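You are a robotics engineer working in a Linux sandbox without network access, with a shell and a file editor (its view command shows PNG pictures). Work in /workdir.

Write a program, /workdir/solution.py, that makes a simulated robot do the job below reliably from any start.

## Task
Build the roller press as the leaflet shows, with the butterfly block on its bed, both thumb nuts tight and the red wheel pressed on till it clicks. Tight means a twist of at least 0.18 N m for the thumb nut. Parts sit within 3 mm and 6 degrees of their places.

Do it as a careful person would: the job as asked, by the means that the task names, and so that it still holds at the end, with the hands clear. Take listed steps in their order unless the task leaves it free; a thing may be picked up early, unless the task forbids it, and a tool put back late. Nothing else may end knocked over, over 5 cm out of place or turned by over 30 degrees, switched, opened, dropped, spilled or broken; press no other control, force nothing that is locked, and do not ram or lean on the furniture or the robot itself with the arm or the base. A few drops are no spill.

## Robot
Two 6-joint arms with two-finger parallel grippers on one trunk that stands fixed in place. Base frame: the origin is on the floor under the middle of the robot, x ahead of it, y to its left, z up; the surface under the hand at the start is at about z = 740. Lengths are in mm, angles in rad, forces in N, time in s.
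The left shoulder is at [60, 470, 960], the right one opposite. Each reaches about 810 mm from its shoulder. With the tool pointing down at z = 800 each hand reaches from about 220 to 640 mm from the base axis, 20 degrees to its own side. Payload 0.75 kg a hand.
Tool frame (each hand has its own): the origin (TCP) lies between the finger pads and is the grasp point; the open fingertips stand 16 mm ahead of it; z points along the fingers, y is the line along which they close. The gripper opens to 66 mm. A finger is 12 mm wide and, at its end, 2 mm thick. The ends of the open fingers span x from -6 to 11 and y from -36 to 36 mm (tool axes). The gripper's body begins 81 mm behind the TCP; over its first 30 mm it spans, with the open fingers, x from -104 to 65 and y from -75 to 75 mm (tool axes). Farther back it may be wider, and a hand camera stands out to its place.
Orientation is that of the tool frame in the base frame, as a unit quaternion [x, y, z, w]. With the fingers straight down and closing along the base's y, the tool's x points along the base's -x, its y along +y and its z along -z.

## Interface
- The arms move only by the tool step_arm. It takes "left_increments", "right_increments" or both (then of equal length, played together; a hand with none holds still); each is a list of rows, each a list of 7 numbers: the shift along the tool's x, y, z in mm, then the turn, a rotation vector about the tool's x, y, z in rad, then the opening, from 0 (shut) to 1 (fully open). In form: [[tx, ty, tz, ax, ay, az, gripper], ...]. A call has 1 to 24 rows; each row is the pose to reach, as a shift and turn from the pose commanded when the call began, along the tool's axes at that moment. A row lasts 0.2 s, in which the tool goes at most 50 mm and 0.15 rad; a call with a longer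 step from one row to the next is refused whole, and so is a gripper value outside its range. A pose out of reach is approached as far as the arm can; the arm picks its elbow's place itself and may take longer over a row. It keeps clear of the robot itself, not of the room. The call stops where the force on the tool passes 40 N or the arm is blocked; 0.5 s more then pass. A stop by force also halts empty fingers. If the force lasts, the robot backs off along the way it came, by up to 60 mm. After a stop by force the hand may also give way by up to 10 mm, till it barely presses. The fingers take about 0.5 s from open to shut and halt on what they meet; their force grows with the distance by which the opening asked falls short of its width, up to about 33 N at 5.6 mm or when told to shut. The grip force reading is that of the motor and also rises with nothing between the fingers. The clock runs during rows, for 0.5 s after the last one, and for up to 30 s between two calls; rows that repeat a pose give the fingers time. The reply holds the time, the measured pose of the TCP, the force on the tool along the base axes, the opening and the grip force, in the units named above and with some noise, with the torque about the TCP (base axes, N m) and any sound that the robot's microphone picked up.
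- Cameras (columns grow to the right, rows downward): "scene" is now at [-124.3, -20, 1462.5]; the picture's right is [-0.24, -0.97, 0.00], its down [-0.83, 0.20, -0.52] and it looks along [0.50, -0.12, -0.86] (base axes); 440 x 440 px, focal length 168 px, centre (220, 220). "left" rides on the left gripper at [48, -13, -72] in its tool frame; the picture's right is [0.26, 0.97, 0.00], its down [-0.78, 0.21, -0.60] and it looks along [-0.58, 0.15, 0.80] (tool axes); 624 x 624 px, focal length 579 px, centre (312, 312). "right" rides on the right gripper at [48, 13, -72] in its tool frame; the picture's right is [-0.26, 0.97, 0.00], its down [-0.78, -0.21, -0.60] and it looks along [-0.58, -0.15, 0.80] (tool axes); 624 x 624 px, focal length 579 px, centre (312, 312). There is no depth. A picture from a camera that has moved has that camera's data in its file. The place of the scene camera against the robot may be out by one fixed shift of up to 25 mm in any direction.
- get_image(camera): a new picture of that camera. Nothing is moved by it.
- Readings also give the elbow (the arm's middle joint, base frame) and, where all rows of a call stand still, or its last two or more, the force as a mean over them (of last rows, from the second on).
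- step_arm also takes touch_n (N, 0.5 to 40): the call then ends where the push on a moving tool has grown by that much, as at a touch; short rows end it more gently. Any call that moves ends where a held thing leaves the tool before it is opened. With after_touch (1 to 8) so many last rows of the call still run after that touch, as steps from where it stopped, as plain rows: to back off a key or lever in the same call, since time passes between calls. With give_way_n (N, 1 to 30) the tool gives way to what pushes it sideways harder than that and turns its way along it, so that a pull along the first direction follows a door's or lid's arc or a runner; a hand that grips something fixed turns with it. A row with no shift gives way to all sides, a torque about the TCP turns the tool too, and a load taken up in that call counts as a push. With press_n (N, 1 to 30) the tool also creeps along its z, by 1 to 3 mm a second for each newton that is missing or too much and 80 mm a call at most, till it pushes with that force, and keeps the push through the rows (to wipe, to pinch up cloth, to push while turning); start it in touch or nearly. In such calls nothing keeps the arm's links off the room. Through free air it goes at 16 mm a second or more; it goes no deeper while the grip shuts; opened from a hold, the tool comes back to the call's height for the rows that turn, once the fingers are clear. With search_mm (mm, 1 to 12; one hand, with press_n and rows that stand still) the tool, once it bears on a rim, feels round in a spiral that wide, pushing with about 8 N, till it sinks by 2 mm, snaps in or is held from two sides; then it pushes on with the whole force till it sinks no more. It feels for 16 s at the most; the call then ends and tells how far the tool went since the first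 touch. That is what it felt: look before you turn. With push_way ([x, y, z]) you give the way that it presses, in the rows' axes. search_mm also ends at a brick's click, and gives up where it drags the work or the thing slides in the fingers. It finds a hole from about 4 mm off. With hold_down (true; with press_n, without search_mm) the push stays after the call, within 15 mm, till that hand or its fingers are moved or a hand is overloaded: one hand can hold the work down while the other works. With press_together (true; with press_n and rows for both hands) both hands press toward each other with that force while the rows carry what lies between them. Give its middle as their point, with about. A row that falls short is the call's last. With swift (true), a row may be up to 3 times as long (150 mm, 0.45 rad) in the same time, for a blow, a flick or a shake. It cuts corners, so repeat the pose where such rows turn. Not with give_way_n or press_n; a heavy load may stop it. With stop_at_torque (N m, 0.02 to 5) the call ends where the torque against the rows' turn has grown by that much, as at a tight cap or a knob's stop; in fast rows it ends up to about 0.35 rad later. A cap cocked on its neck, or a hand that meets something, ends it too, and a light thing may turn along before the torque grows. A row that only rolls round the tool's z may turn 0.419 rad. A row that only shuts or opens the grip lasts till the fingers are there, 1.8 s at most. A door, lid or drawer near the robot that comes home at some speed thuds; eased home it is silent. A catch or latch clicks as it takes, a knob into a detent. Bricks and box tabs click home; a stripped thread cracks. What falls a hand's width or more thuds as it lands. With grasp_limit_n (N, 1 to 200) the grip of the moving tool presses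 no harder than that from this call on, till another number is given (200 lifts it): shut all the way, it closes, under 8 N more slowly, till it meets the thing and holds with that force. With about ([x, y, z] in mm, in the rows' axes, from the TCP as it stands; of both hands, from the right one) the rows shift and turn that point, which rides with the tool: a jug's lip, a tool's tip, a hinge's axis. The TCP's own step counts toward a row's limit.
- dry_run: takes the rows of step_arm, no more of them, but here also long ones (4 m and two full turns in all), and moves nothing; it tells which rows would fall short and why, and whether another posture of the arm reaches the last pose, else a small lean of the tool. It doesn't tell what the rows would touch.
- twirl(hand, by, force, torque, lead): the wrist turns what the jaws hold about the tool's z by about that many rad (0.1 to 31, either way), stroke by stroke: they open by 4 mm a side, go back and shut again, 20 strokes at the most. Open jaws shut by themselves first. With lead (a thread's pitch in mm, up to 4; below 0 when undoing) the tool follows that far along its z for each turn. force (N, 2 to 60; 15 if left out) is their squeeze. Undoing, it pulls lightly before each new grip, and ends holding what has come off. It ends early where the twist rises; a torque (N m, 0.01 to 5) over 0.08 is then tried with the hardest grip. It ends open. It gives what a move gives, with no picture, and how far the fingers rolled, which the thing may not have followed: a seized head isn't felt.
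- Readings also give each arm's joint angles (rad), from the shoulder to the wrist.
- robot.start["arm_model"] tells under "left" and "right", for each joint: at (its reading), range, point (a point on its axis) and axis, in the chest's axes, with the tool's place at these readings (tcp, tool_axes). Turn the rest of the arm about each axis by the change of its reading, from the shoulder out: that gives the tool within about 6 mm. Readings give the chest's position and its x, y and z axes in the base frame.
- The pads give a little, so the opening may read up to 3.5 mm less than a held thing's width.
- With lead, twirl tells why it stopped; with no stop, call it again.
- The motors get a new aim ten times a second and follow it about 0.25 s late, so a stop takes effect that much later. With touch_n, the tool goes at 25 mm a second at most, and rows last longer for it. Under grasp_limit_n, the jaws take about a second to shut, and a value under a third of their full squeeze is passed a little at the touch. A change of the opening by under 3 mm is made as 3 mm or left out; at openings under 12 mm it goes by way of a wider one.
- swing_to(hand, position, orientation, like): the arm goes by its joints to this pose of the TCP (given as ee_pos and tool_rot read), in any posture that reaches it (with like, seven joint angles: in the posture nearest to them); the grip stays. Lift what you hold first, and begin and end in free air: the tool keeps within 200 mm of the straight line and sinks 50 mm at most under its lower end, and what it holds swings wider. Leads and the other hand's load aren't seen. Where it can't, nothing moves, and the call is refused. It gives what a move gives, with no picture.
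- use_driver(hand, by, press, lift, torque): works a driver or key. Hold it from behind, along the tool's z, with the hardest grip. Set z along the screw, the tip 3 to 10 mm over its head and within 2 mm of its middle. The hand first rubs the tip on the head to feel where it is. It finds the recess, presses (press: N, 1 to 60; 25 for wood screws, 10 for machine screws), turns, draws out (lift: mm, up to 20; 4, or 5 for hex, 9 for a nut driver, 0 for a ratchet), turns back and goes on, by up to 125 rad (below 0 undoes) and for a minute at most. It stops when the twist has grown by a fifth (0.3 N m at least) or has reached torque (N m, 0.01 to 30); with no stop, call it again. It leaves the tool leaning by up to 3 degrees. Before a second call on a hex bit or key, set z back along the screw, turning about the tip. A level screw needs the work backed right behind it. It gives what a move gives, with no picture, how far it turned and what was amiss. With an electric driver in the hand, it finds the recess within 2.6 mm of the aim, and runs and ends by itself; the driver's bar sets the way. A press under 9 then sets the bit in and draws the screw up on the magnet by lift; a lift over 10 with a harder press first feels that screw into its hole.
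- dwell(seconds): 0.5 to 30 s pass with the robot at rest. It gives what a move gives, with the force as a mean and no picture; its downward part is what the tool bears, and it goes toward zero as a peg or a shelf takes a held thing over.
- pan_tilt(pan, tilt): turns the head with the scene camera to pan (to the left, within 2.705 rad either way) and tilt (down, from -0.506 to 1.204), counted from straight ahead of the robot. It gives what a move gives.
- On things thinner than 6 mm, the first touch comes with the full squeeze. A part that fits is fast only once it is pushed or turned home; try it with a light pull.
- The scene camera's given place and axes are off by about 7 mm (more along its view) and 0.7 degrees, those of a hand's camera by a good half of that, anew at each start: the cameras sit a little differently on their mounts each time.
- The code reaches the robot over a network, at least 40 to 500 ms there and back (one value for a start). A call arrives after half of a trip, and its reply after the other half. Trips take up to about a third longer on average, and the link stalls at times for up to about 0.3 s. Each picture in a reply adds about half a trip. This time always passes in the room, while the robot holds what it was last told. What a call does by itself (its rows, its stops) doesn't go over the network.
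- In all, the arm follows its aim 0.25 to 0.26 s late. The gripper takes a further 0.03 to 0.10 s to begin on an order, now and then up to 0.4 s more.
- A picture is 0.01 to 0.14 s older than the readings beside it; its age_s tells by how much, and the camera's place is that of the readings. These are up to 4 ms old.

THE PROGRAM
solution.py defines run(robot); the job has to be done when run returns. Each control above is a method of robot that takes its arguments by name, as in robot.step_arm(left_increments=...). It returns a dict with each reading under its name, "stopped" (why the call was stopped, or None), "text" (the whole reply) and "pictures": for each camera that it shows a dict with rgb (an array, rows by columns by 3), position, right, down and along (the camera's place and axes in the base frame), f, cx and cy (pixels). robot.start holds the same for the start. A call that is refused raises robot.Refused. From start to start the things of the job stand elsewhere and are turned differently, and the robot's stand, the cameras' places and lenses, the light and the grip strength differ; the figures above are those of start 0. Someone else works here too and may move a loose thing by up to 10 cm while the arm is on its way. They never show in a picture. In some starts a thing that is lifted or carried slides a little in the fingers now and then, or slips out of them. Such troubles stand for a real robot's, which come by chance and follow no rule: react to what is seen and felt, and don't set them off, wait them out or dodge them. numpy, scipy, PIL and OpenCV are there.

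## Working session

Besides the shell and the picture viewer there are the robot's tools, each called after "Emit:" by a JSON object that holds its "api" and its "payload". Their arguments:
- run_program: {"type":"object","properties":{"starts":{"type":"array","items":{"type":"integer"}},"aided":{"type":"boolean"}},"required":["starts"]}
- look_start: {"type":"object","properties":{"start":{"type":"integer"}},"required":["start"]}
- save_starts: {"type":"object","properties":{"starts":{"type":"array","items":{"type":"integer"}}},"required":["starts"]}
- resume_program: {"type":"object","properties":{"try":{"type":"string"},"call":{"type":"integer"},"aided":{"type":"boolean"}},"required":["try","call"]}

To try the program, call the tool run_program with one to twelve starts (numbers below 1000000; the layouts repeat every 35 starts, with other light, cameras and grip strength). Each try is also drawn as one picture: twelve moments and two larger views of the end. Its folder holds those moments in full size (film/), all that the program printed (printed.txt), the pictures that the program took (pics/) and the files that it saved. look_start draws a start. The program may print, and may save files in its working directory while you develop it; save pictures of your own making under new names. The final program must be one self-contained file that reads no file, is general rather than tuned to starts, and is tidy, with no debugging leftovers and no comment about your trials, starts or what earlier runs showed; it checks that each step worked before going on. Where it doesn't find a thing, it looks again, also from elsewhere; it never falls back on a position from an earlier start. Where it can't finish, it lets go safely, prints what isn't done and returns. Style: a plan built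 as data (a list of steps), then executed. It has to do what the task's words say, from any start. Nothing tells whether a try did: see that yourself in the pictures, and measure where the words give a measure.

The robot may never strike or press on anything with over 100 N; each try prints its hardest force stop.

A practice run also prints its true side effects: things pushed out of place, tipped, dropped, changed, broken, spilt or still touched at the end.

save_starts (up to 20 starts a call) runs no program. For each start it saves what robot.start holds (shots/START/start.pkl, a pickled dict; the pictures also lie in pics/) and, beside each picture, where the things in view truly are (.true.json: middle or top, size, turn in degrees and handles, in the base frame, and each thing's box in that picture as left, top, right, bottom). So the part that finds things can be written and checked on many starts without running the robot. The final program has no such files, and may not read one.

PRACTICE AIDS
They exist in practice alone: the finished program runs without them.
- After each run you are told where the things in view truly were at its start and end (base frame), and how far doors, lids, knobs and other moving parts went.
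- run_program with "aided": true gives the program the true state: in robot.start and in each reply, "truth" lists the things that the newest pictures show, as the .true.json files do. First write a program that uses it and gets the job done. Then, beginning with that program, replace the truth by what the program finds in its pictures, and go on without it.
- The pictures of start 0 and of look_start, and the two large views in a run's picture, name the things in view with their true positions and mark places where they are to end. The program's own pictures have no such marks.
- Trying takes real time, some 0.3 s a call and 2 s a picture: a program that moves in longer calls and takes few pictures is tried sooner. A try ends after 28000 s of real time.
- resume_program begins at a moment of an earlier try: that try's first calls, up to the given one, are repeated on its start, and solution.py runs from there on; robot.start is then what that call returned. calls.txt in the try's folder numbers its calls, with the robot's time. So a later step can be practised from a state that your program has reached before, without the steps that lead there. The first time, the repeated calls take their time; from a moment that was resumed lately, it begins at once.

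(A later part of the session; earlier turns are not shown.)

```bash
cd /workdir/dev && cat sight.py scout.py
```

```text
from parts import *
from belief import *


def ramp(x, none, full):
    return np.clip((x - none) / (full - none), 0, 1)


def glare(v):
    return np.maximum(ramp(v, 1.3, 1.5), ramp(v, 1.03, 1.15) * ramp(v / v.max(), 0.8, 0.9))


PAINTS = {
    "green": lambda r, b, v: ramp(r, -0.08, -0.25) * ramp(b, 0.25, 0.1),
    "teal": lambda r, b, v: ramp(r, -0.15, -0.4) * ramp(b, -0.3, -0.15) * ramp(b, 0.45, 0.3),
    "gold": lambda r, b, v: np.maximum(ramp(b, -0.35, -0.6) * ramp(r, 0.8, 0.55), 0.85 * glare(v)),
    "blue": lambda r, b, v: ramp(b, 0.1, 0.25) * ramp(r, -0.05, -0.2),
    "red": lambda r, b, v: ramp(r, 0.35, 0.6),
    "warm": lambda r, b, v: ramp(r - b, 0, 0.15) * ramp(r, -0.2, -0.1),
    "white": lambda r, b, v: ramp(v, 0.25, 0.55) * ramp(abs(r - b - 0.2), 0.6, 0.3) * ramp(r, -0.2, -0.1),
    "paper": lambda r, b, v: ramp(v, 0.6, 1.1) * ramp(abs(r - b - 0.1), 0.35, 0.15),
    "steel": lambda r, b, v: ramp(np.hypot(r, b), 0.5, 0.25),
    "grey": lambda r, b, v: ramp(r - b, 0.24, 0.12) * ramp(v, 0.3, 0.55) * ramp(r, -0.3, -0.15),
    "dark": lambda r, b, v: (0.45 + 0.55 * ramp(v, 0.95, 0.65)) * ramp(v, 1.2, 1) * ramp(np.hypot(r, b), 0.45, 0.25),
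    "black": lambda r, b, v: (0.3 * ramp(v, 0.7, 0.45) + 0.7 * ramp(v, 0.95, 0.78)) * ramp(np.hypot(r, b), 0.5, 0.3),
}


class Picture:
    """One picture, and the fitting of shapes to its edges. Poses here are in the camera's frame."""

    def __init__(self, data, eye, covers):
        self.rgb, self.eye, self.q, self.covers = data["rgb"], eye, eye.q, covers
        self.f, self.centre = data["f"], np.array([data["cx"], data["cy"]]) - 0.5
        self.size = np.array(self.rgb.shape[1::-1])
        self.tones = cv2.GaussianBlur(16 * np.sqrt(self.rgb.astype(np.float32) + 8), (0, 0), 0.7)
        self._maps = {}

    def pose(self):
        return self.eye.camera(self.q)

    def pixels(self, points):
        return points[..., :2] / np.maximum(points[..., 2:], 1) * self.f + self.centre

    def paint(self, name):
        """How well each pixel matches a paint."""
        if name not in self._maps:
            red, green, blue = cv2.GaussianBlur(self.rgb.astype(np.float32) + 6, (0, 0), 1).transpose(2, 0, 1)
            self._maps[name] = PAINTS[name](np.log(red / green), np.log(blue / green), green / np.percentile(green, 70))
        return self._maps[name]

    def slopes(self):
        """How clearly an edge runs across each of eight directions at each pixel."""
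        if "slopes" not in self._maps:
            gx, gy = cv2.Sobel(self.tones, -1, 1, 0) / 8, cv2.Sobel(self.tones, -1, 0, 1) / 8
            xx, xy, yy = (cv2.GaussianBlur((a * b).sum(2), (0, 0), 0.8) for a, b in ((gx, gx), (gx, gy), (gy, gy)))
            total = np.sqrt(xx + yy)
            sharp = np.maximum(total - 0.7 * cv2.GaussianBlur(total, (0, 0), 3) - 0.4, 0)
            clear = sharp / (sharp + 2)
            self._maps["slopes"] = [clear * ((xx * c * c + 2 * xy * c * s + yy * s * s) / (xx + yy + 1e-3)) ** 4
                                    for c, s in circle(1, n=16)[:8].astype(np.float32)]
        return self._maps["slopes"]

    def shows(self, points, blockers):
        """Which points lie within the picture with nothing in front of them."""
        u = self.pixels(points)
        clear = (points[:, 2] > 15) & (u > 3).all(1) & (u < self.size - 4).all(1)
        for solid, T, grow in blockers:
            middle = apply(T, solid.middle)
            along = np.clip(points @ middle / (points * points).sum(1), 0, 1)
            k = np.flatnonzero(clear & (np.linalg.norm(along[:, None] * points - middle, axis=1) < solid.radius + grow))
            if len(k):
                back = inv(T)
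                clear[k] = ~solid.hides(back[:3, 3], apply(back, points[k]), grow)
        return clear

    def edge_lines(self, shape, T, blockers, most=400):
        """For the edge points in view: pixel, normal, weight, and how the pose moves them along the normal."""
        k, outline = shape.edges_from(inv(T)[:3, 3])
        total = len(k)
        keep = np.flatnonzero(self.shows(apply(T, shape.points[k]), blockers))
        share = len(keep) / max(total, 1)
        keep = keep[np.unique(np.linspace(0, len(keep) - 1, min(most, len(keep))).astype(int))]
        k, P = k[keep], apply(T, shape.points[k[keep]])
        u = self.pixels(P)
        t = unit(self.pixels(P + 0.05 * shape.along[k] @ T[:3, :3].T) - u + 1e-12)
        n = np.c_[-t[:, 1], t[:, 0]]
        g = self.f / P[:, 2:] * np.c_[n, -(n * P[:, :2]).sum(1) / P[:, 2]] @ T[:3, :3]
        J = np.c_[g, np.cross(shape.points[k], g)]
        if shape.spin is not None:
            J[:, 3 + shape.spin] = 0
        return u, n, np.where(outline[keep], 1, 0.5), J, share

    def peaks(self, u, n, reach):
        """The sharpest edges that cross each normal within reach: their offsets and how clear they are."""
        s = np.arange(-reach - 3, reach + 3.1, 0.5)
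        lines = u[:, None] + s[:, None] * n[:, None]
        across = []
        for side in (-2, -1, 0, 1, 2):
            at = (lines + side * (n[:, None, ::-1] * (1, -1))).astype(np.float32)
            across.append(cv2.remap(self.tones, at[..., 0], at[..., 1], cv2.INTER_LINEAR, borderMode=cv2.BORDER_REPLICATE))
        change = np.array(across)[:, :, 4:] - np.array(across)[:, :, :-4]
        slope = np.linalg.norm(change.mean(0), axis=2) / 2
        steady = 2 * slope / (np.linalg.norm(change, axis=3).mean(0) + 0.3)
        before, here, after = slope[:, 3:-5], slope[:, 4:-4], slope[:, 5:-3]
        sharp = np.maximum(here - 0.7 * np.minimum(slope[:, :-8], slope[:, 8:]), 0) * steady[:, 4:-4] ** 2
        clear = np.where((here >= before) & (here > after), sharp ** 2 / (sharp ** 2 + 6), 0)
        offset = s[6:-6] + 0.25 * (before - after) / np.minimum(before - 2 * here + after, -1e-6)
        best = np.argsort(-clear, axis=1)[:, :int(2 + reach / 3)]
        clear = np.take_along_axis(clear, best, 1)
        return np.where(clear > 0, np.take_along_axis(offset, best, 1), 0), clear

    def fit(self, shape, start, cov, blockers, guess=None, known=False):
        """The pose near start, within the doubt cov, at which the shape's edges lie best on the picture's.

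        The paint counts for little if it is known what the thing is."""
        stiff, root = inv(cov), np.linalg.cholesky(cov)
        rng = np.random.default_rng(0)
        T = start if guess is None else guess
        for wide in (1, 0.25, 0, 0):
            u, n, weight, J, share = self.edge_lines(shape, T, blockers, 150 if wide else 400)
            if len(u) < 15:
                return None
            home = untwist(inv(T) @ start)
            blur = wide * np.percentile(np.linalg.norm(J @ root, axis=1), 80)
            if wide and blur < 0.6:
                continue
            offset, clear = self.peaks(u, n, min(int(2.5 * blur + 2.5), 60))
            worth = weight[:, None] * clear * min(1, 60 / weight.sum())
            tries = np.zeros((1, 6))
            if wide:
                tries = np.vstack([tries, wide * rng.normal(size=(500, 6)) * rng.uniform(0.3, 1.4, (500, 1)) @ root.T])
            for sigma, keep in zip(np.geomspace(max(blur / 2.5, 0.9), 0.7, 6), (40, 40, 20, 20, 10, 10)):
                miss = offset - (tries @ J.T)[..., None]
                near = worth * np.exp(-0.5 * np.minimum((miss / sigma) ** 2, 50))
                score = near.max(2).sum(1) - 0.25 * ((tries - home) @ stiff * (tries - home)).sum(1)
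                top = np.argsort(-score)[:keep]
                nearest = near[top].argmax(2)[..., None]
                w = np.take_along_axis(near[top], nearest, 2)[..., 0] / (0.7 * sigma) ** 2
                miss = np.take_along_axis(miss[top], nearest, 2)[..., 0]
                information = J.T * w[:, None] @ J
                pull = (w * miss) @ J
                step = np.linalg.solve(information + stiff, (pull + (home - tries[top]) @ stiff)[..., None])[..., 0]
                tries = tries[top] + step
            T = T @ twist(tries[0])
        moved = untwist(inv(start) @ T)
        hit = (clear * np.exp(-0.5 * (offset - J @ tries[0][:, None]) ** 2 / 0.9 ** 2)).max(1)
        overall, across = hit @ weight / weight.sum(), weight * (circle(1, n=12)[:6] @ n.T) ** 4
        edges = np.sqrt(overall * ((across @ hit + 4 * overall) / (across.sum(1) + 4)).min())
        return Fit(T, information[0], pull[0] + information[0] @ (moved - step[0]), edges,
                   max(self.paint_match(shape, T, blockers), 0.7 * known), share, moved @ stiff @ moved)

    def paint_match(self, shape, T, blockers):
        k = shape.spots_from(inv(T)[:3, 3])
        k = k[self.shows(apply(T, shape.spots[k]), blockers)]
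        x, y = self.pixels(apply(T, shape.spots[k])).round().astype(int).T
        shares = [(self.paint(name)[y, x][shape.paint[k] == name]) for name in set(shape.paint[k])]
        weights = [np.sqrt(len(share)) for share in shares]
        return np.average([share.mean() for share in shares], weights=weights) if shares else 0.5

    def stray_edges(self, shape, T):
        """How much edge there is within a shape's outline that is none of its own."""
        inside, off = np.zeros_like(self.rgb[..., 0]), np.ones_like(self.rgb[..., 0])
        for piece in shape.pieces:
            cv2.fillConvexPoly(inside, cv2.convexHull(self.pixels(apply(T, piece)).round().astype(np.int32)), 1)
        k, scale = shape.edges_from(inv(T)[:3, 3])[0], self.f / apply(T, shape.middle)[2]
        ends = shape.points[k, None] + shape.along[k, None] * [[-0.8], [0.8]]
        cv2.polylines(off, self.pixels(apply(T, ends)).round().astype(np.int32), False, 0)
        stray = (cv2.erode(inside, np.ones((7, 7))) > 0) & (cv2.distanceTransform(off, cv2.DIST_L2, 3) > 1.5 + scale / 2)
        return (np.max(self.slopes(), axis=0)[stray & ~self.covered()] ** 2).sum() / scale

    def scan(self, shape, poses, odds, count):
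        """Slides the shape over the picture near each pose; gives the best few with their scores."""
        radius = shape.radius * self.f / apply(poses[0], shape.middle)[2]
        cell = max(1, round(2 ** (round(2 * np.log2(radius / 18)) / 2)))
        reach, names = int(0.8 * radius / cell) + 2, sorted(set(shape.paint) - {""})
        maps = self._coarse(cell, names)
        edges, spots = (np.array(k) for k in zip(*(shape.glance(eye) for eye in inv(poses)[:, :3, 3])))
        turned = lambda points: points @ poses[:, :3, :3].transpose(0, 2, 1) + poses[:, None, :3, 3]
        u = self.pixels(turned(shape.points[edges]))
        t = self.pixels(turned(shape.points[edges] + 0.1 * shape.along[edges])) - u
        layer = np.round(np.arctan2(t[..., 0], -t[..., 1]) / (np.pi / 8)).astype(int) % 8
        windows = np.lib.stride_tricks.sliding_window_view(maps, (2 * reach + 1,) * 2, axis=(1, 2))

        def mean(layers, at):
            x, y = np.moveaxis(np.clip(((at + 0.5) // cell).astype(int) + 48 - reach, 0, windows.shape[1] - 1), -1, 0)
            return sum(windows[layers[:, i], y[:, i], x[:, i]] for i in range(layers.shape[1])) / layers.shape[1]

        paint = mean(8 + np.searchsorted(names, shape.paint[spots]), self.pixels(turned(shape.spots[spots])))
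        scores = (mean(layer, u) * paint ** 2).reshape(len(poses), -1) * np.c_[odds]
        found = []
        for i in np.argsort(-scores.max(1))[:8 * count]:
            y, x = np.divmod(scores[i].argmax(), 2 * reach + 1)
            depth = apply(poses[i], shape.middle)[2]
            T = shifted(poses[i], np.array([x - reach, y - reach, 0]) * cell * depth / self.f)
            if len(found) < count and all(shape_gap(shape, T, other) > 0.22 for _, other in found):
                found.append((scores[i].max(), T))
        return found

    def covered(self):
        """Where the robot fills the picture."""
        if "covered" not in self._maps:
            mask = np.zeros(self.rgb.shape[:2], np.uint8)
            for solid, T, _ in self.covers:
                for piece in solid.pieces:
                    points = apply(T, piece)
                    if (points[:, 2] > 5).all():
                        cv2.fillConvexPoly(mask, cv2.convexHull(self.pixels(points).astype(np.int32)), 1)
            self._maps["covered"] = cv2.dilate(mask, np.ones((9, 9))) > 0
        return self._maps["covered"]

    def _coarse(self, cell, names):
        layers = []
        for name in [*range(8), *names]:
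            if (name, cell) not in self._maps:
                painted = isinstance(name, str)
                fine = self.paint(name) if painted else cv2.dilate(self.slopes()[name], np.ones((cell | 1, cell | 1)))
                unseen = 0.6 if painted else 0.15
                fine = np.where(self.covered(), np.float32(unseen), fine)
                small = cv2.resize(fine, None, fx=1 / cell, fy=1 / cell, interpolation=cv2.INTER_AREA)
                self._maps[name, cell] = np.pad(cv2.GaussianBlur(small, (0, 0), 0.8), 48, constant_values=unseen)
            layers.append(self._maps[name, cell])
        return np.array(layers)

    def blobs(self, name, radius, wanted):
        """The middles of patches of a paint, of about this radius in pixels."""
        paint = cv2.resize(self.paint(name) * ~self.covered(), None, fx=0.25, fy=0.25, interpolation=cv2.INTER_AREA)
        busy = cv2.resize(np.max(self.slopes(), axis=0), paint.shape[::-1], interpolation=cv2.INTER_AREA)
        full = cv2.GaussianBlur(paint, (0, 0), radius / 10)
        heat = full * cv2.GaussianBlur(busy * cv2.dilate(paint, np.ones((3, 3))), (0, 0), radius / 7) * (full > 0.2)
        while heat.max() > 0.004:
            y, x = np.unravel_index(heat.argmax(), heat.shape)
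            cv2.circle(heat, (int(x), int(y)), int(radius / 4) + 1, 0, -1)
            ray = np.r_[(np.array([x, y]) * 4 + 1.5 - self.centre) / self.f, 1]
            if wanted(ray):
                yield ray


def shape_gap(shape, A, B):
    """How unlike two poses of a shape are, in radii."""
    step = untwist(inv(A) @ B)
    turn = np.linalg.norm(step[3:])
    if shape.spin is not None:
        turn = np.linalg.norm(A[:3, shape.spin] - B[:3, shape.spin])
    return turn + np.linalg.norm(apply(A, shape.middle) - apply(B, shape.middle)) / shape.radius


class Fit:
    """A pose fitted to a picture: how sure it is, and how well edges and paint bear it out."""

    def __init__(self, T, information, pull, edges, paint, share, surprise):
        self.T, self.information, self.pull = T, information, pull
        self.edges, self.paint, self.share, self.surprise = edges, paint, share, surprise
        self.quality = edges * min(1, paint / 0.8)
        self.good = self.quality > 0.45 and surprise < 40
        self.verdict = self.quality - 0.4 if surprise < 40 else -0.3
from layout import *
from body import *

BEARINGS = np.arange(-60, 61, 15)


class Scout:
    """Takes the arms about safely and finds things with their cameras."""

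    def __init__(self, robot):
        self.robot, self.body = robot, Body(robot)
        self.belief = self.body.belief
        self.world, self.head = World(self.belief, self.body.arms), Head(self.belief, robot.start)
        self.dice, self.intent = np.random.default_rng(0), []
        self.lenses = {arm: Picture(robot.start["pictures"][arm.name], arm, []) for arm in self.body.arms}

    def look(self, eye):
        return self.world.picture(self.robot.get_image(camera=eye.name)["pictures"][eye.name], eye)

    def held(self, arm):
        return [thing for thing in self.world.things if thing.carrier is arm]

    def room(self, arm, also=()):
        return room_in(self.world, *self.held(arm), also=arm_solids(self.body.other(arm)) + list(also))

    def travel(self, arm, q):
        """Takes an arm to a posture by a clear path. False if there is none."""
        paths = route(arm, q, self.room(arm), self.held(arm))
        for path, speed in zip(paths or (), (18, 32, 14)):
            if len(path):
                self.body.follow(arm, path, speed)
        return paths is not None

    def go(self, arm, q):
        """Takes an arm to a posture; the other arm makes way if need be, unless its hand is busy."""
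        if np.isnan(q).any():
            raise Trouble(f"a pose is out of the {arm.name} arm's reach")
        other = self.body.other(arm)
        busy = other.opening < OPEN
        stays = busy or Room(arm_solids(other)).gap(movers(arm, q, self.held(arm)), 70) >= 70
        if not (stays and self.travel(arm, q) or not busy and self.park(other) and self.travel(arm, q)):
            raise Trouble(f"no clear path for the {arm.name} arm")

    def park(self, arm):
        return abs(arm.q - parked(arm)).max() < 0.1 or self.travel(arm, parked(arm))

    def sight(self, arm, camera, points, blockers):
        """Which points an arm's camera would show from a pose."""
        back = inv(camera)
        fingers = [(solid, T, 2) for solid, T in hand_solids(inv(arm.lens.value), arm.width)[:2]]
        return self.lenses[arm].shows(apply(back, points), fingers + [(solid, back @ T, 1) for solid, T in blockers])

    def visit(self, arm, choices, also=()):
        """Takes an arm to the first of some postures that is clear, also of the solids given. False if none is."""
        room = self.room(arm, also)
        for q in choices:
            if room.gap(movers(arm, q, self.held(arm)), 25) >= 25 and self.travel(arm, q):
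                self.body.relax(arm)
                return True
        return False

    def face(self, arm, focus, subjects, also=(), bearings=BEARINGS, slopes=(25, 35, 45, 55), distances=(230, 280, 330, 390),
             along=(0, 0, 0)):
        """Turns an arm's camera on the focus from where it best shows the subjects' edges near there, best along a given line."""
        q, cameras = views(arm, focus, bearings, slopes, distances)
        standing = [(thing.shape, thing.pose()) for thing in self.world.real() if thing.carrier not in self.body.arms]
        blockers = [(shape, T) for shape, T in standing if np.linalg.norm(apply(T, shape.middle) - focus) < 200]
        blockers += [(ROBOT_PLATE, np.eye(4)), *also]
        worth = np.array([1 / np.linalg.norm(camera[:3, 3] - focus) for camera in cameras]) * np.exp(-0.3 * abs(q - arm.q).max(1))
        worth *= [0.3 + (camera[:3, 2] @ along) ** 2 for camera in cameras]
        for shape, T in subjects:
            points = apply(T, shape.probes)
            points = points[np.argsort(np.linalg.norm(points - focus, axis=1))[:300]][::4]
            others = [(solid, P) for solid, P in blockers if not np.allclose(P, T)]
            worth *= [self.sight(arm, camera, points, others).mean() + 0.02 for camera in cameras]
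        return self.visit(arm, q[np.argsort(-worth)], also)

    def study(self, eye, kinds=PARTS):
        """Takes a picture, checks the known things against it and seeks those that are missing."""
        picture = self.look(eye)
        self.world.review(picture)
        for kind in kinds:
            if sum(thing.credit > 0.6 for thing in self.world.of(kind)) < kind.count:
                self.world.search(picture, kind)

    def get_bearings(self):
        """Finds the base and its surroundings, and learns from it how the arms and cameras truly sit."""
        for arm in self.body.arms:
            self.body.regain(arm)
            self.body.follow(arm, [parked(arm)])
            self.world.match_fingers(self.look(arm))
        self.study(self.head, (LEAFLET, BASE, BOARD))
        base = self.find(BASE)
        base.lay_flat()
        for arm in self.body.arms:
            for bearing in (-35, 0, 35):
                if self.face(arm, base.middle(), [(base.shape, base.pose())], bearings=(bearing - 10, bearing, bearing + 10),
                             slopes=(40, 50, 60), distances=(300, 360)):
                    self.study(arm, (BOARD,))
            self.park(arm)

    def sweep(self, kinds, done, near=None, most=24):
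        """Looks over the table from one place after another, first near a point if given, till done() holds."""
        if done():
            return True
        x, y = self.world.middle()
        grid = np.array([(a, b, TABLE + 15) for a in np.arange(x - 170, x + 330, 40) for b in np.arange(y - 520, y + 460, 40)])
        grid = grid[[self.world.on_table(point) for point in grid]]
        need = np.where(grid[:, 0] < x + 160, 1, 0.3)
        if near is not None:
            need = 0.02 * need + np.exp(-(np.linalg.norm(grid - near, axis=1) / 90) ** 2)
        options = []
        for arm in self.body.arms:
            for focus in self.dice.permutation(grid)[::5]:
                for q, camera in zip(*views(arm, focus, (-30, 0, 30), (50, 65, 80), (320,))):
                    close = np.linalg.norm(grid - camera[:3, 3], axis=1) < 430
                    options.append((arm, q, close & self.sight(arm, camera, grid, [])))
        for _ in range(most):
            if done():
                return True
            options.sort(key=lambda option: -(option[2] @ need) * np.exp(-0.15 * abs(option[1] - option[0].q).max()))
            while options and not self.visit(options[0][0], [options[0][1]]):
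                options.pop(0)
            if options:
                arm, _, shown = options.pop(0)
                self.study(arm, kinds)
                known = [(thing.shape, thing.pose()) for thing in self.world.real() if not thing.kind.fixed]
                camera = arm.camera()
                screens = [(solid, T) for solid, T in known if solid.radius > 22]
                clear = self.sight(arm, camera, grid, screens) | np.any([solid.distance(apply(inv(T), grid)) < 5 for solid, T in known], axis=0)
                need *= np.where(shown, np.where(clear, 0.3, 0.7), 1)
        return done()

    def loose(self, kind, credit=0.25):
        return [thing for thing in self.world.of(kind) if thing.carrier is None and thing.credit > credit]

    def recount(self):
        """Looks round the places where things have gone missing."""
        for kind, near in list(self.world.missed.items()):
            if kind in PARTS:
                self.sweep([kind], lambda: sum(thing.credit > 0.5 for thing in self.world.of(kind)) == kind.count, near, 10)
        self.world.missed = {}

    def find(self, kind):
        """A loose thing of a kind; if none is known, it is looked for."""
        if not self.sweep([kind], lambda: self.loose(kind)):
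            self.world.fallen.add(kind)
            raise Trouble(f"no {kind.name} is to be seen")
        return self.loose(kind)[0]

    def survey(self):
        kinds = (*PARTS, BOARD)
        self.sweep(kinds, lambda: all(len(self.loose(kind, 0.4)) == kind.count for kind in kinds), most=20)
        self.world.missed = {}
        self.world.stands = [apply(thing.pose(), thing.shape.corners) for thing in self.world.real()
                             if thing.kind in (CHEEK, REST, DRIVE, ROLLER, WHEEL, BED, BRIDGE)]
```

```bash
cd /workdir/dev && cat world.py; cat /tmp/f1.txt /tmp/f2.txt
```

```text
from sight import *
from arm import *

TABLE = 740.0
SHOVE = spread(6, 4)
PERCHES = (0, 20, 69, 116)
ROBOT_PLATE = Solid([box(-400, 188, -900, 900, 600, 850)], 25)
FINGER = Solid(finger_pieces(), 2.5)
PALMS = {"left": Solid(palm_pieces(-1)), "right": Solid(palm_pieces(1)), "either": Solid(palm_pieces(-1, 1))}
FOREARM = Solid([prism(circle(38, n=8), 2, -20, 320)])
UPPER_ARM = Solid([np.vstack([box(-30, 30, -45, 45, 0, 10), box(-30, 90, -45, 45, 290, 335)])])


def hand_solids(tool, opening, name="either"):
    side = pose((0, opening / 2, 0))
    return [(FINGER, tool @ side), (FINGER, tool @ np.diag([1.0, -1, 1, 1]) @ side), (PALMS[name], tool)]


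def arm_solids(arm, q=None):
    frames = arm.frames(arm.q if q is None else q)
    return hand_solids(frames[-1] @ arm.slack.value, arm.width, arm.name) + [(FOREARM, frames[2]), (UPPER_ARM, frames[1])]


def upright_cov(T, mm, degrees):
    """A doubt given along the room's axes, in the axes of the pose T."""
    A = adjoint(pose(R=T[:3, :3].T))
    return A @ np.diag(spread(mm, degrees) ** 2) @ A.T


def grip_cov(T, mm, degrees):
    """A doubt given about the fingers' pads, in the axes of a thing that has the pose T in the hand."""
    A = adjoint(inv(T) @ PAD)
    return A @ np.diag(spread(mm, degrees) ** 2) @ A.T


class Thing:
    """A thing whose pose is known relative to what carries it: the table, a hand or the base."""

    def __init__(self, kind, belief, T, cov):
        self.kind, self.shape, self.belief = kind, kind.shape, belief
        self.carrier, self.place = None, belief.add(T, cov)
        self.credit, self.perch, self.way_out, self.give = 0.0, 0, np.array(UP), SHOVE
        self.width = self.opening = OPEN

    def pose(self):
        return self.place.value if self.carrier is None else self.carrier.pose() @ self.place.value

    def middle(self):
        return apply(self.pose(), self.shape.middle)

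    def doubt(self):
        J = np.zeros((6, len(self.belief.cov))) if self.carrier is None else self.carrier.doubt()
        J[:, self.place.at] += adjoint(self.pose())
        return J

    def relative(self, frame):
        """How this thing moves against another thing or a hand with each unknown, in its own axes."""
        return adjoint(inv(self.pose())) @ (self.doubt() - (0 if frame is None else frame.doubt()))

    def hand_to(self, carrier):
        T = self.pose()
        self.belief.rebase(self.place, self.relative(carrier))
        self.carrier, self.give, self.perch = carrier, SHOVE, 0
        self.place.value = T if carrier is None else inv(carrier.pose()) @ T

    def turn(self, twin):
        """Counts the thing as turned in a way that leaves it looking the same."""
        J = np.zeros((6, len(self.belief.cov)))
        J[:, self.place.at] = adjoint(inv(twin))
        self.belief.rebase(self.place, J)
        self.place.value = self.place.value @ twin

    def unsettle(self, mm, degrees):
        self.belief.loosen(self.place, upright_cov(self.pose(), mm, degrees))

    def slide(self, mm, degrees):
        """Adds doubt as to how a thing sits between the fingers."""
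        self.belief.loosen(self.place, grip_cov(self.place.value, (mm, 0.4, mm), (0.6, degrees, 0.6)))

    def pin(self, frame, local, sigma):
        """Takes in that the thing has this pose in the frame, give or take sigma along its own axes."""
        error = untwist(inv(self.pose()) @ (local if frame is None else frame.pose() @ local))
        self.belief.impose(self.relative(frame), error, sigma)

    def lay_flat(self):
        T = self.pose()
        level = pose((*T[:2, 3], TABLE + 2 * (self.kind is BASE)), rot("z", yaw_of(T)))
        self.pin(None, level, spread((1e3, 1e3, 0.3), (0.05, 0.05, 1e3)))


class World:
    """The things on the table, as the pictures show them."""

    def __init__(self, belief, arms):
        self.belief, self.arms, self.things = belief, arms, []
        self.missed, self.fallen, self.stands, self.snags = {}, set(), [], []

    def of(self, kind):
        """The things of a kind, the best attested first."""
        return sorted((thing for thing in self.things if thing.kind is kind), key=lambda thing: -thing.credit)[:kind.count]

    def real(self):
        return [thing for thing in self.things if thing in self.of(thing.kind)]

    def picture(self, data, eye):
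        back = inv(eye.camera())
        covers = [(ROBOT_PLATE, back, 0)]
        for arm in self.arms:
            J = adjoint(inv(arm.tool())) @ (arm.doubt() - eye.camera_doubt(eye.q))
            unsure = min(np.sqrt(np.trace((J @ self.belief.cov @ J.T)[:3, :3])), 10)
            covers += [(solid, back @ T, 0.5 + unsure) for solid, T in arm_solids(arm)[:2 if arm is eye else 5]]
        return Picture(data, eye, covers)

    def blockers(self, picture, but=None):
        back = inv(picture.pose())
        others = [thing for thing in self.real() if thing is not but and thing.kind is not BOARD and thing.credit > 0.3]
        return picture.covers + [(thing.shape, back @ thing.pose(), 0.15) for thing in others]

    def sight_doubt(self, picture, thing):
        J = adjoint(inv(thing.pose())) @ (thing.doubt() - picture.eye.camera_doubt(picture.q))
        return J, J @ self.belief.cov @ J.T

    def fit(self, picture, thing, more=0):
        cov = self.sight_doubt(picture, thing)[1] + 3 * self.floor(picture, thing) + more
        known = thing.carrier is not None or thing.credit > 1
        return picture.fit(thing.shape, inv(picture.pose()) @ thing.pose(), cov, self.blockers(picture, thing), known=known)

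    def learn(self, picture, thing, fit):
        J = self.sight_doubt(picture, thing)[0]
        trusted = thing.kind is BASE or thing.credit > 0.55 and not thing.kind.fixed
        self.belief.measure(J, fit.pull, fit.information, self.floor(picture, thing), None if trusted else thing.place)

    def floor(self, picture, thing):
        """How finely a pose can be told from a picture at best."""
        ray = apply(inv(thing.pose()), picture.pose()[:3, 3]) - thing.shape.middle
        mm = 0.25 * np.linalg.norm(ray) / picture.f + 2 * thing.kind.fixed
        cov = np.diag(spread(mm, 0.05 + 30 * mm / thing.shape.radius) ** 2)
        depth = 0 if thing.kind is BASE else 0.02 if thing.carrier in self.arms else 0.005
        cov[:3, :3] += np.outer(ray, ray) * max(0.15 / thing.shape.radius, depth) ** 2
        A = adjoint(pose(thing.shape.middle))
        return A @ cov @ A.T

    def match(self, picture, thing):
        """Fits a thing to a picture, also where it has shifted, and learns from the fit if it is a good one."""
        fit = self.fit(picture, thing)
        if fit and fit.share > (0.12 if thing.shape.radius > 70 else 0.3) and (fit.quality < 0.65 or fit.surprise > 25):
            if thing.carrier is picture.eye:
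                fit = self.fit_slid(picture, thing, fit) or fit
            elif thing.carrier not in self.arms:
                fit = self.fit_shoved(picture, thing, fit) or fit
        if fit and thing.kind is BASE and thing.credit > 1 and fit.share > 0.25 and fit.edges < 0.3:
            fit = self.retrieve(picture, thing) or fit
        if fit and fit.good:
            self.learn(picture, thing, fit)
        return fit

    def fit_shoved(self, picture, thing, fit):
        """A clearly better fit, if there is one, of a thing that may have been shoved a little."""
        wide = self.fit(picture, thing, np.diag(thing.give ** 2))
        if wide is None or wide.verdict < max(fit.verdict + 0.12, 0.15):
            return None
        self.belief.loosen(thing.place, thing.give)
        return wide

    def retrieve(self, picture, base):
        """A good fit, if there is one, of the base round about where it was, after it has been pushed far."""
        C, before, doubt = picture.pose(), base.pose(), ((9, 9, 0), (0, 0, 6))
        ray, near = apply(inv(C) @ before, BASE.patch), (0, -22, 22)
        guesses = [before @ pose((x, y, 0), rot("z", 0.6 * a)) for x, y, a in itertools.product(near, repeat=3)]
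        finds = [C @ fit.T for fit in contenders(picture, BASE, [ray / ray[2]], picture.covers)]
        guesses += [pose((*T[:2, 3], before[2, 3]), rot("z", yaw_of(T))) for T in finds if T[:3, 0] @ before[:3, 0] > 0]

        def trial(T):
            base.place.value = T
            fit = self.fit(picture, base, upright_cov(T, *doubt))
            return fit.edges if fit and fit.good and fit.share > 0.15 else 0

        if trial(max(guesses, key=trial)) < 0.5:
            base.place.value = before
            return None
        base.unsettle(*doubt)
        return self.fit(picture, base)

    def trace(self, pictures, thing, poses):
        """Moves a thing to the one of some poses at which the pictures show it, if there is one."""
        doubt, before = spread(2, 2.5), thing.pose()

        def trial(T):
            thing.place.value = inv(thing.carrier.pose()) @ T
            fits = [self.fit(picture, thing, np.diag(doubt ** 2)) for picture in pictures]
            return sum(fit.verdict * min(fit.share, 0.5) for fit in fits if fit and fit.quality > 0.5)

        trial(max([before, *poses], key=trial))
        self.belief.loosen(thing.place, doubt)

    def fit_slid(self, picture, thing, fit):
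        """A clearly better fit, if there is one, of a thing that may have swung or slid between the fingers."""
        tool, hold, blockers = thing.carrier.tool(), thing.place.value, self.blockers(picture, thing)
        hand, cov = inv(picture.pose()) @ tool, self.sight_doubt(picture, thing)[1] + self.floor(picture, thing)
        guesses = [shifted(hold, -by * tool[2, :3] * (1, 0, 1)) for by in (0, 5, 10, 15)]
        guesses += [PAD @ pose(R=rot("y", angle)) @ inv(PAD) @ hold for angle in (-40, -25, -12, 12, 25, 40)]
        fits = [picture.fit(thing.shape, hand @ T, cov + grip_cov(T, (3, 0.5, 3), (0.5, 5, 0.5)), blockers, known=True) for T in guesses]
        best = max(filter(None, fits), key=lambda fit: fit.quality * min(fit.share, 0.5), default=None)
        if best is None or best.quality < max(0.48, fit.verdict + 0.6):
            return None
        change = untwist(inv(hand @ PAD) @ best.T @ inv(hold) @ PAD) * (1, 0, 1, 0, 1, 0)
        thing.place.value = PAD @ twist(change) @ inv(PAD) @ hold
        thing.slide(2, 3)
        return self.fit(picture, thing)

    def match_fingers(self, picture):
        """Learns from the hand's own fingertips how its camera sits. False if they are not made out."""
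        arm, floor = picture.eye, np.diag(spread(0.15, 0.2) ** 2)
        tips = Shape(mirrored([finger_pieces()[0] + (0, arm.width / 2, 0)], 1), ["black"], step=1)
        J = adjoint(inv(arm.tool())) @ (arm.doubt() - arm.camera_doubt(arm.q))
        cov, T = J @ self.belief.cov @ J.T + floor, inv(arm.lens.value)
        fits = [picture.fit(tips, T, cov, [], shifted(T, by)) for by in [(0, 0, 0), *4 * np.eye(3), *-4 * np.eye(3)]]
        fit = max(filter(None, fits), key=lambda fit: fit.edges, default=None)
        if fit is None or fit.edges < 0.6:
            return False
        self.belief.measure(J, fit.pull, fit.information, floor)
        return True

    def examine(self, picture, thing):
        """Fits a loose thing, and tries whether it lies in another way than was thought."""
        fit = self.match(picture, thing)
        doubtful = fit and fit.share > 0.6 and (thing.kind.notched or fit.quality < (0.7 if thing.kind.rocks else 0.4))
        if doubtful and thing.credit <= 1 and not thing.kind.fixed:
            fit = self.challenge(picture, thing, fit)
        if fit and fit.good and thing.kind is WHEEL:
            self.find_hole(picture, thing)
        return fit

    def find_hole(self, picture, wheel):
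        """Tells the wheel's two faces apart: the middle of the one with the hole stands out against the rest of it."""
        T, rings = inv(picture.pose()) @ wheel.pose(), np.vstack([circle(radius, n=16) for radius in (1.7, 3.4, 8, 11)])
        facing, plane = unit(inv(T)[:3, 3])[0], np.insert(rings, 2, 1, axis=1)
        points = apply(T, flat(rings, 0, 9 * np.sign(facing)))
        if abs(facing) > 0.15 and picture.shows(points, self.blockers(picture, wheel)).all():
            x, y = picture.pixels(points).round().astype(int).T
            tones = picture.tones[y, x]
            inner, outer = np.linalg.norm((tones - plane @ np.linalg.pinv(plane[32:]) @ tones[32:]).reshape(2, -1), axis=1)
            if outer < 45 and (inner > 3 * outer) == (facing > 0):
                wheel.turn(pose(R=rot("z", 180)))

    def review(self, picture):
        """Checks the loose things against a picture and forgets those that have gone."""
        for thing in sorted(self.things, key=lambda thing: -thing.credit * thing.shape.radius):
            if thing.carrier is None:
                fit = self.examine(picture, thing)
                if fit and fit.share > 0.35 and thing.credit <= 1:
                    thing.credit = min(thing.credit + fit.share * fit.verdict, 1)
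                if thing.credit < 0:
                    self.forget(thing)
                elif any(other.credit >= thing.credit for other in self.rivals(thing.kind, thing.pose()) if other is not thing):
                    self.things.remove(thing)

    def rivals(self, kind, T):
        return [thing for thing in self.things if thing.kind.fixed == kind.fixed and clash(thing, kind, T)]

    def forget(self, thing):
        self.things.remove(thing)
        self.missed[thing.kind] = np.append(thing.middle()[:2], TABLE)
        if thing.carrier is not None:
            self.fallen.add(thing.kind)

    def middle(self):
        """The middle of the work area, between the two boards."""
        marks = [board.middle()[:2] - (0, np.copysign(280, board.middle()[1])) for board in self.of(BOARD)]
        marks = marks or [base.middle()[:2] for base in self.of(BASE)] or [self.arms[0].shoulder[:2, 3] * (1, 0) + (400, 0)]
        return np.mean(marks, axis=0)

    def overhang(self, T):
        """How far the base, in this pose, sticks out over the table's front edge."""
        return self.middle()[0] - 200 - apply(T, BASE.shape.corners)[:, 0].min()

    def on_table(self, point):
        behind = [apply(inv(leaflet.pose()), point) for leaflet in self.of(LEAFLET)]
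        return 200 < point[0] < 950 and abs(point[1]) < 750 and not any(x > -10 and abs(y) < 220 for x, y, _ in behind)

    def search(self, picture, kind):
        """Looks all over a picture for things of a kind that are not known yet; for a fallen one also on the press."""
        C, blockers, fallen = picture.pose(), self.blockers(picture), kind in self.fallen
        press = [(thing.shape, inv(thing.pose())) for thing in self.things if thing.credit > 1]

        def wanted(ray):
            point = meets(C, ray, perch + kind.height)
            borne = not perch or any(shape.distance(apply(back, [point - (0, 0, kind.height)]))[0] < 8 for shape, back in press)
            return borne and self.on_table(point) and picture.shows(apply(inv(C), [point]), [(solid, T, 2) for solid, T, _ in blockers])[0]

        for perch in PERCHES if fallen else (0,):
            reach = np.linalg.norm(meets(C, np.array([0, 0, 1]), perch + kind.height) - C[:3, 3])
            rays = itertools.islice(picture.blobs(kind.paint, kind.girth * picture.f / reach, wanted), 3 if perch else 8)
            for fit in contenders(picture, kind, rays, blockers, fallen, perch):
                if fit.share > 0.45 and fit.quality > 0.5 and self.on_table(apply(C @ fit.T, kind.shape.middle)):
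                    self.adopt(picture, kind, fit)

    def challenge(self, picture, thing, fit):
        """Tries whether a loose thing lies in quite another way than was thought; gives the better fit."""
        kind, ray = thing.kind, apply(inv(picture.pose()) @ thing.pose(), thing.kind.patch)
        for rival in contenders(picture, kind, [ray / ray[2]], self.blockers(picture, thing), kind in self.fallen, thing.perch)[:1]:
            unlike = min(shape_gap(thing.shape, rival.T @ twin, fit.T) for twin in kind.twins) > 0.22
            if unlike and rival.quality > 0.5 and rival.verdict > weighed(picture, kind, fit).verdict + 0.04:
                self.settle(picture, thing, rival)
                return rival
        return fit

    def settle(self, picture, thing, fit):
        """Forgets where a thing was, and takes it to rest on the table or its perch as the fit has it."""
        T = picture.pose() @ fit.T
        rest = shifted(T, (0, 0, TABLE + fit.perch + thing.kind.rise(T) - apply(T, thing.shape.middle)[2]))
        thing.carrier, thing.place.value, thing.perch = None, rest, fit.perch
        self.belief.loosen(thing.place, upright_cov(T, (60, 60, 5), 20), keep=0)
        fit.pull = fit.information @ untwist(inv(rest) @ T)
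        thing.credit = 0.0
        self.learn(picture, thing, fit)
        thing.credit = fit.share * fit.verdict
        if thing.kind is BOARD:
            thing.lay_flat()

    def adopt(self, picture, kind, fit):
        """Takes a find for a thing, unless a better one fills that space."""
        T, credit = picture.pose() @ fit.T, fit.share * fit.verdict
        rivals = self.rivals(kind, T)
        if any(thing.credit >= credit for thing in rivals):
            return
        thing = Thing(kind, self.belief, T, np.zeros(6))
        self.settle(picture, thing, fit)
        self.things = [other for other in self.things if other not in rivals] + [thing]
        if kind is WHEEL:
            self.find_hole(picture, thing)


def meets(camera, ray, height):
    """Where a camera's ray comes down to a height over the table."""
    way = camera[:3, :3] @ ray
    return camera[:3, 3] + way * (TABLE + height - camera[2, 3]) / min(way[2], -0.05)


def contenders(picture, kind, rays, blockers, fallen=False, perch=0):
    """The fits of a kind that rests on the table, or on a perch so far above it, near these rays; the best first."""
    C, shape, stances, guesses, fits = picture.pose(), kind.shape, kind.tumbles if fallen else kind.stances, [], []
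    for ray in rays:
        patches = [apply(T, kind.patch) for T in stances]
        poses = inv(C) @ [shifted(T, meets(C, ray, perch + patch[2]) - patch) for T, patch in zip(stances, patches)]
        guesses += picture.scan(shape, poses, [1 if T[2, 2] > 0.8 or fallen else 0.85 for T in stances], 5 + 9 * fallen)
    guesses = [T for score, T in sorted(guesses, key=lambda guess: -guess[0])[:4 + 3 * kind.count + 9 * fallen] if score > 0.12]
    guesses += [T @ pose(R=rot("z", 180)) for T in guesses[:2] if not (kind.same_turned or kind.fixed or kind is NUT)]
    for T in guesses:
        middle = apply(T, shape.middle)
        T = shifted(C @ T, meets(C, middle, perch + kind.rise(C @ T)) - apply(C, middle))
        cov = upright_cov(T, 4 + shape.radius / 25, (8, 8, 8) if kind.rocks or fallen else (2.5, 2.5, 6))
        fit = picture.fit(shape, inv(C) @ T, cov, blockers)
        if fit:
            fit.perch = perch
            fits.append(weighed(picture, kind, fit))
    return sorted(fits, key=lambda fit: -fit.share * fit.verdict)


def weighed(picture, kind, fit):
    """Corrects the verdict on a notched part, which has much the same outline either way up, by the edges within it."""
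    if kind.notched:
        fit.verdict += 0.04 * ((picture.pose() @ fit.T)[2, 2] > 0.8) - picture.stray_edges(kind.shape, fit.T) / 2000
    return fit


def clash(thing, kind, T):
    """Whether a thing of this kind at T would stand in much the same place as the thing."""
    A = inv(thing.pose()) @ T
    if kind.fixed:
        return kind is thing.kind and np.linalg.norm(A[:2, 3]) < 260
    inside = [(a.distance(apply(M, b.spots)) < 2).mean() for a, b, M in ((thing.shape, kind.shape, A), (kind.shape, thing.shape, inv(A)))]
    return max(inside) > 0.25
```

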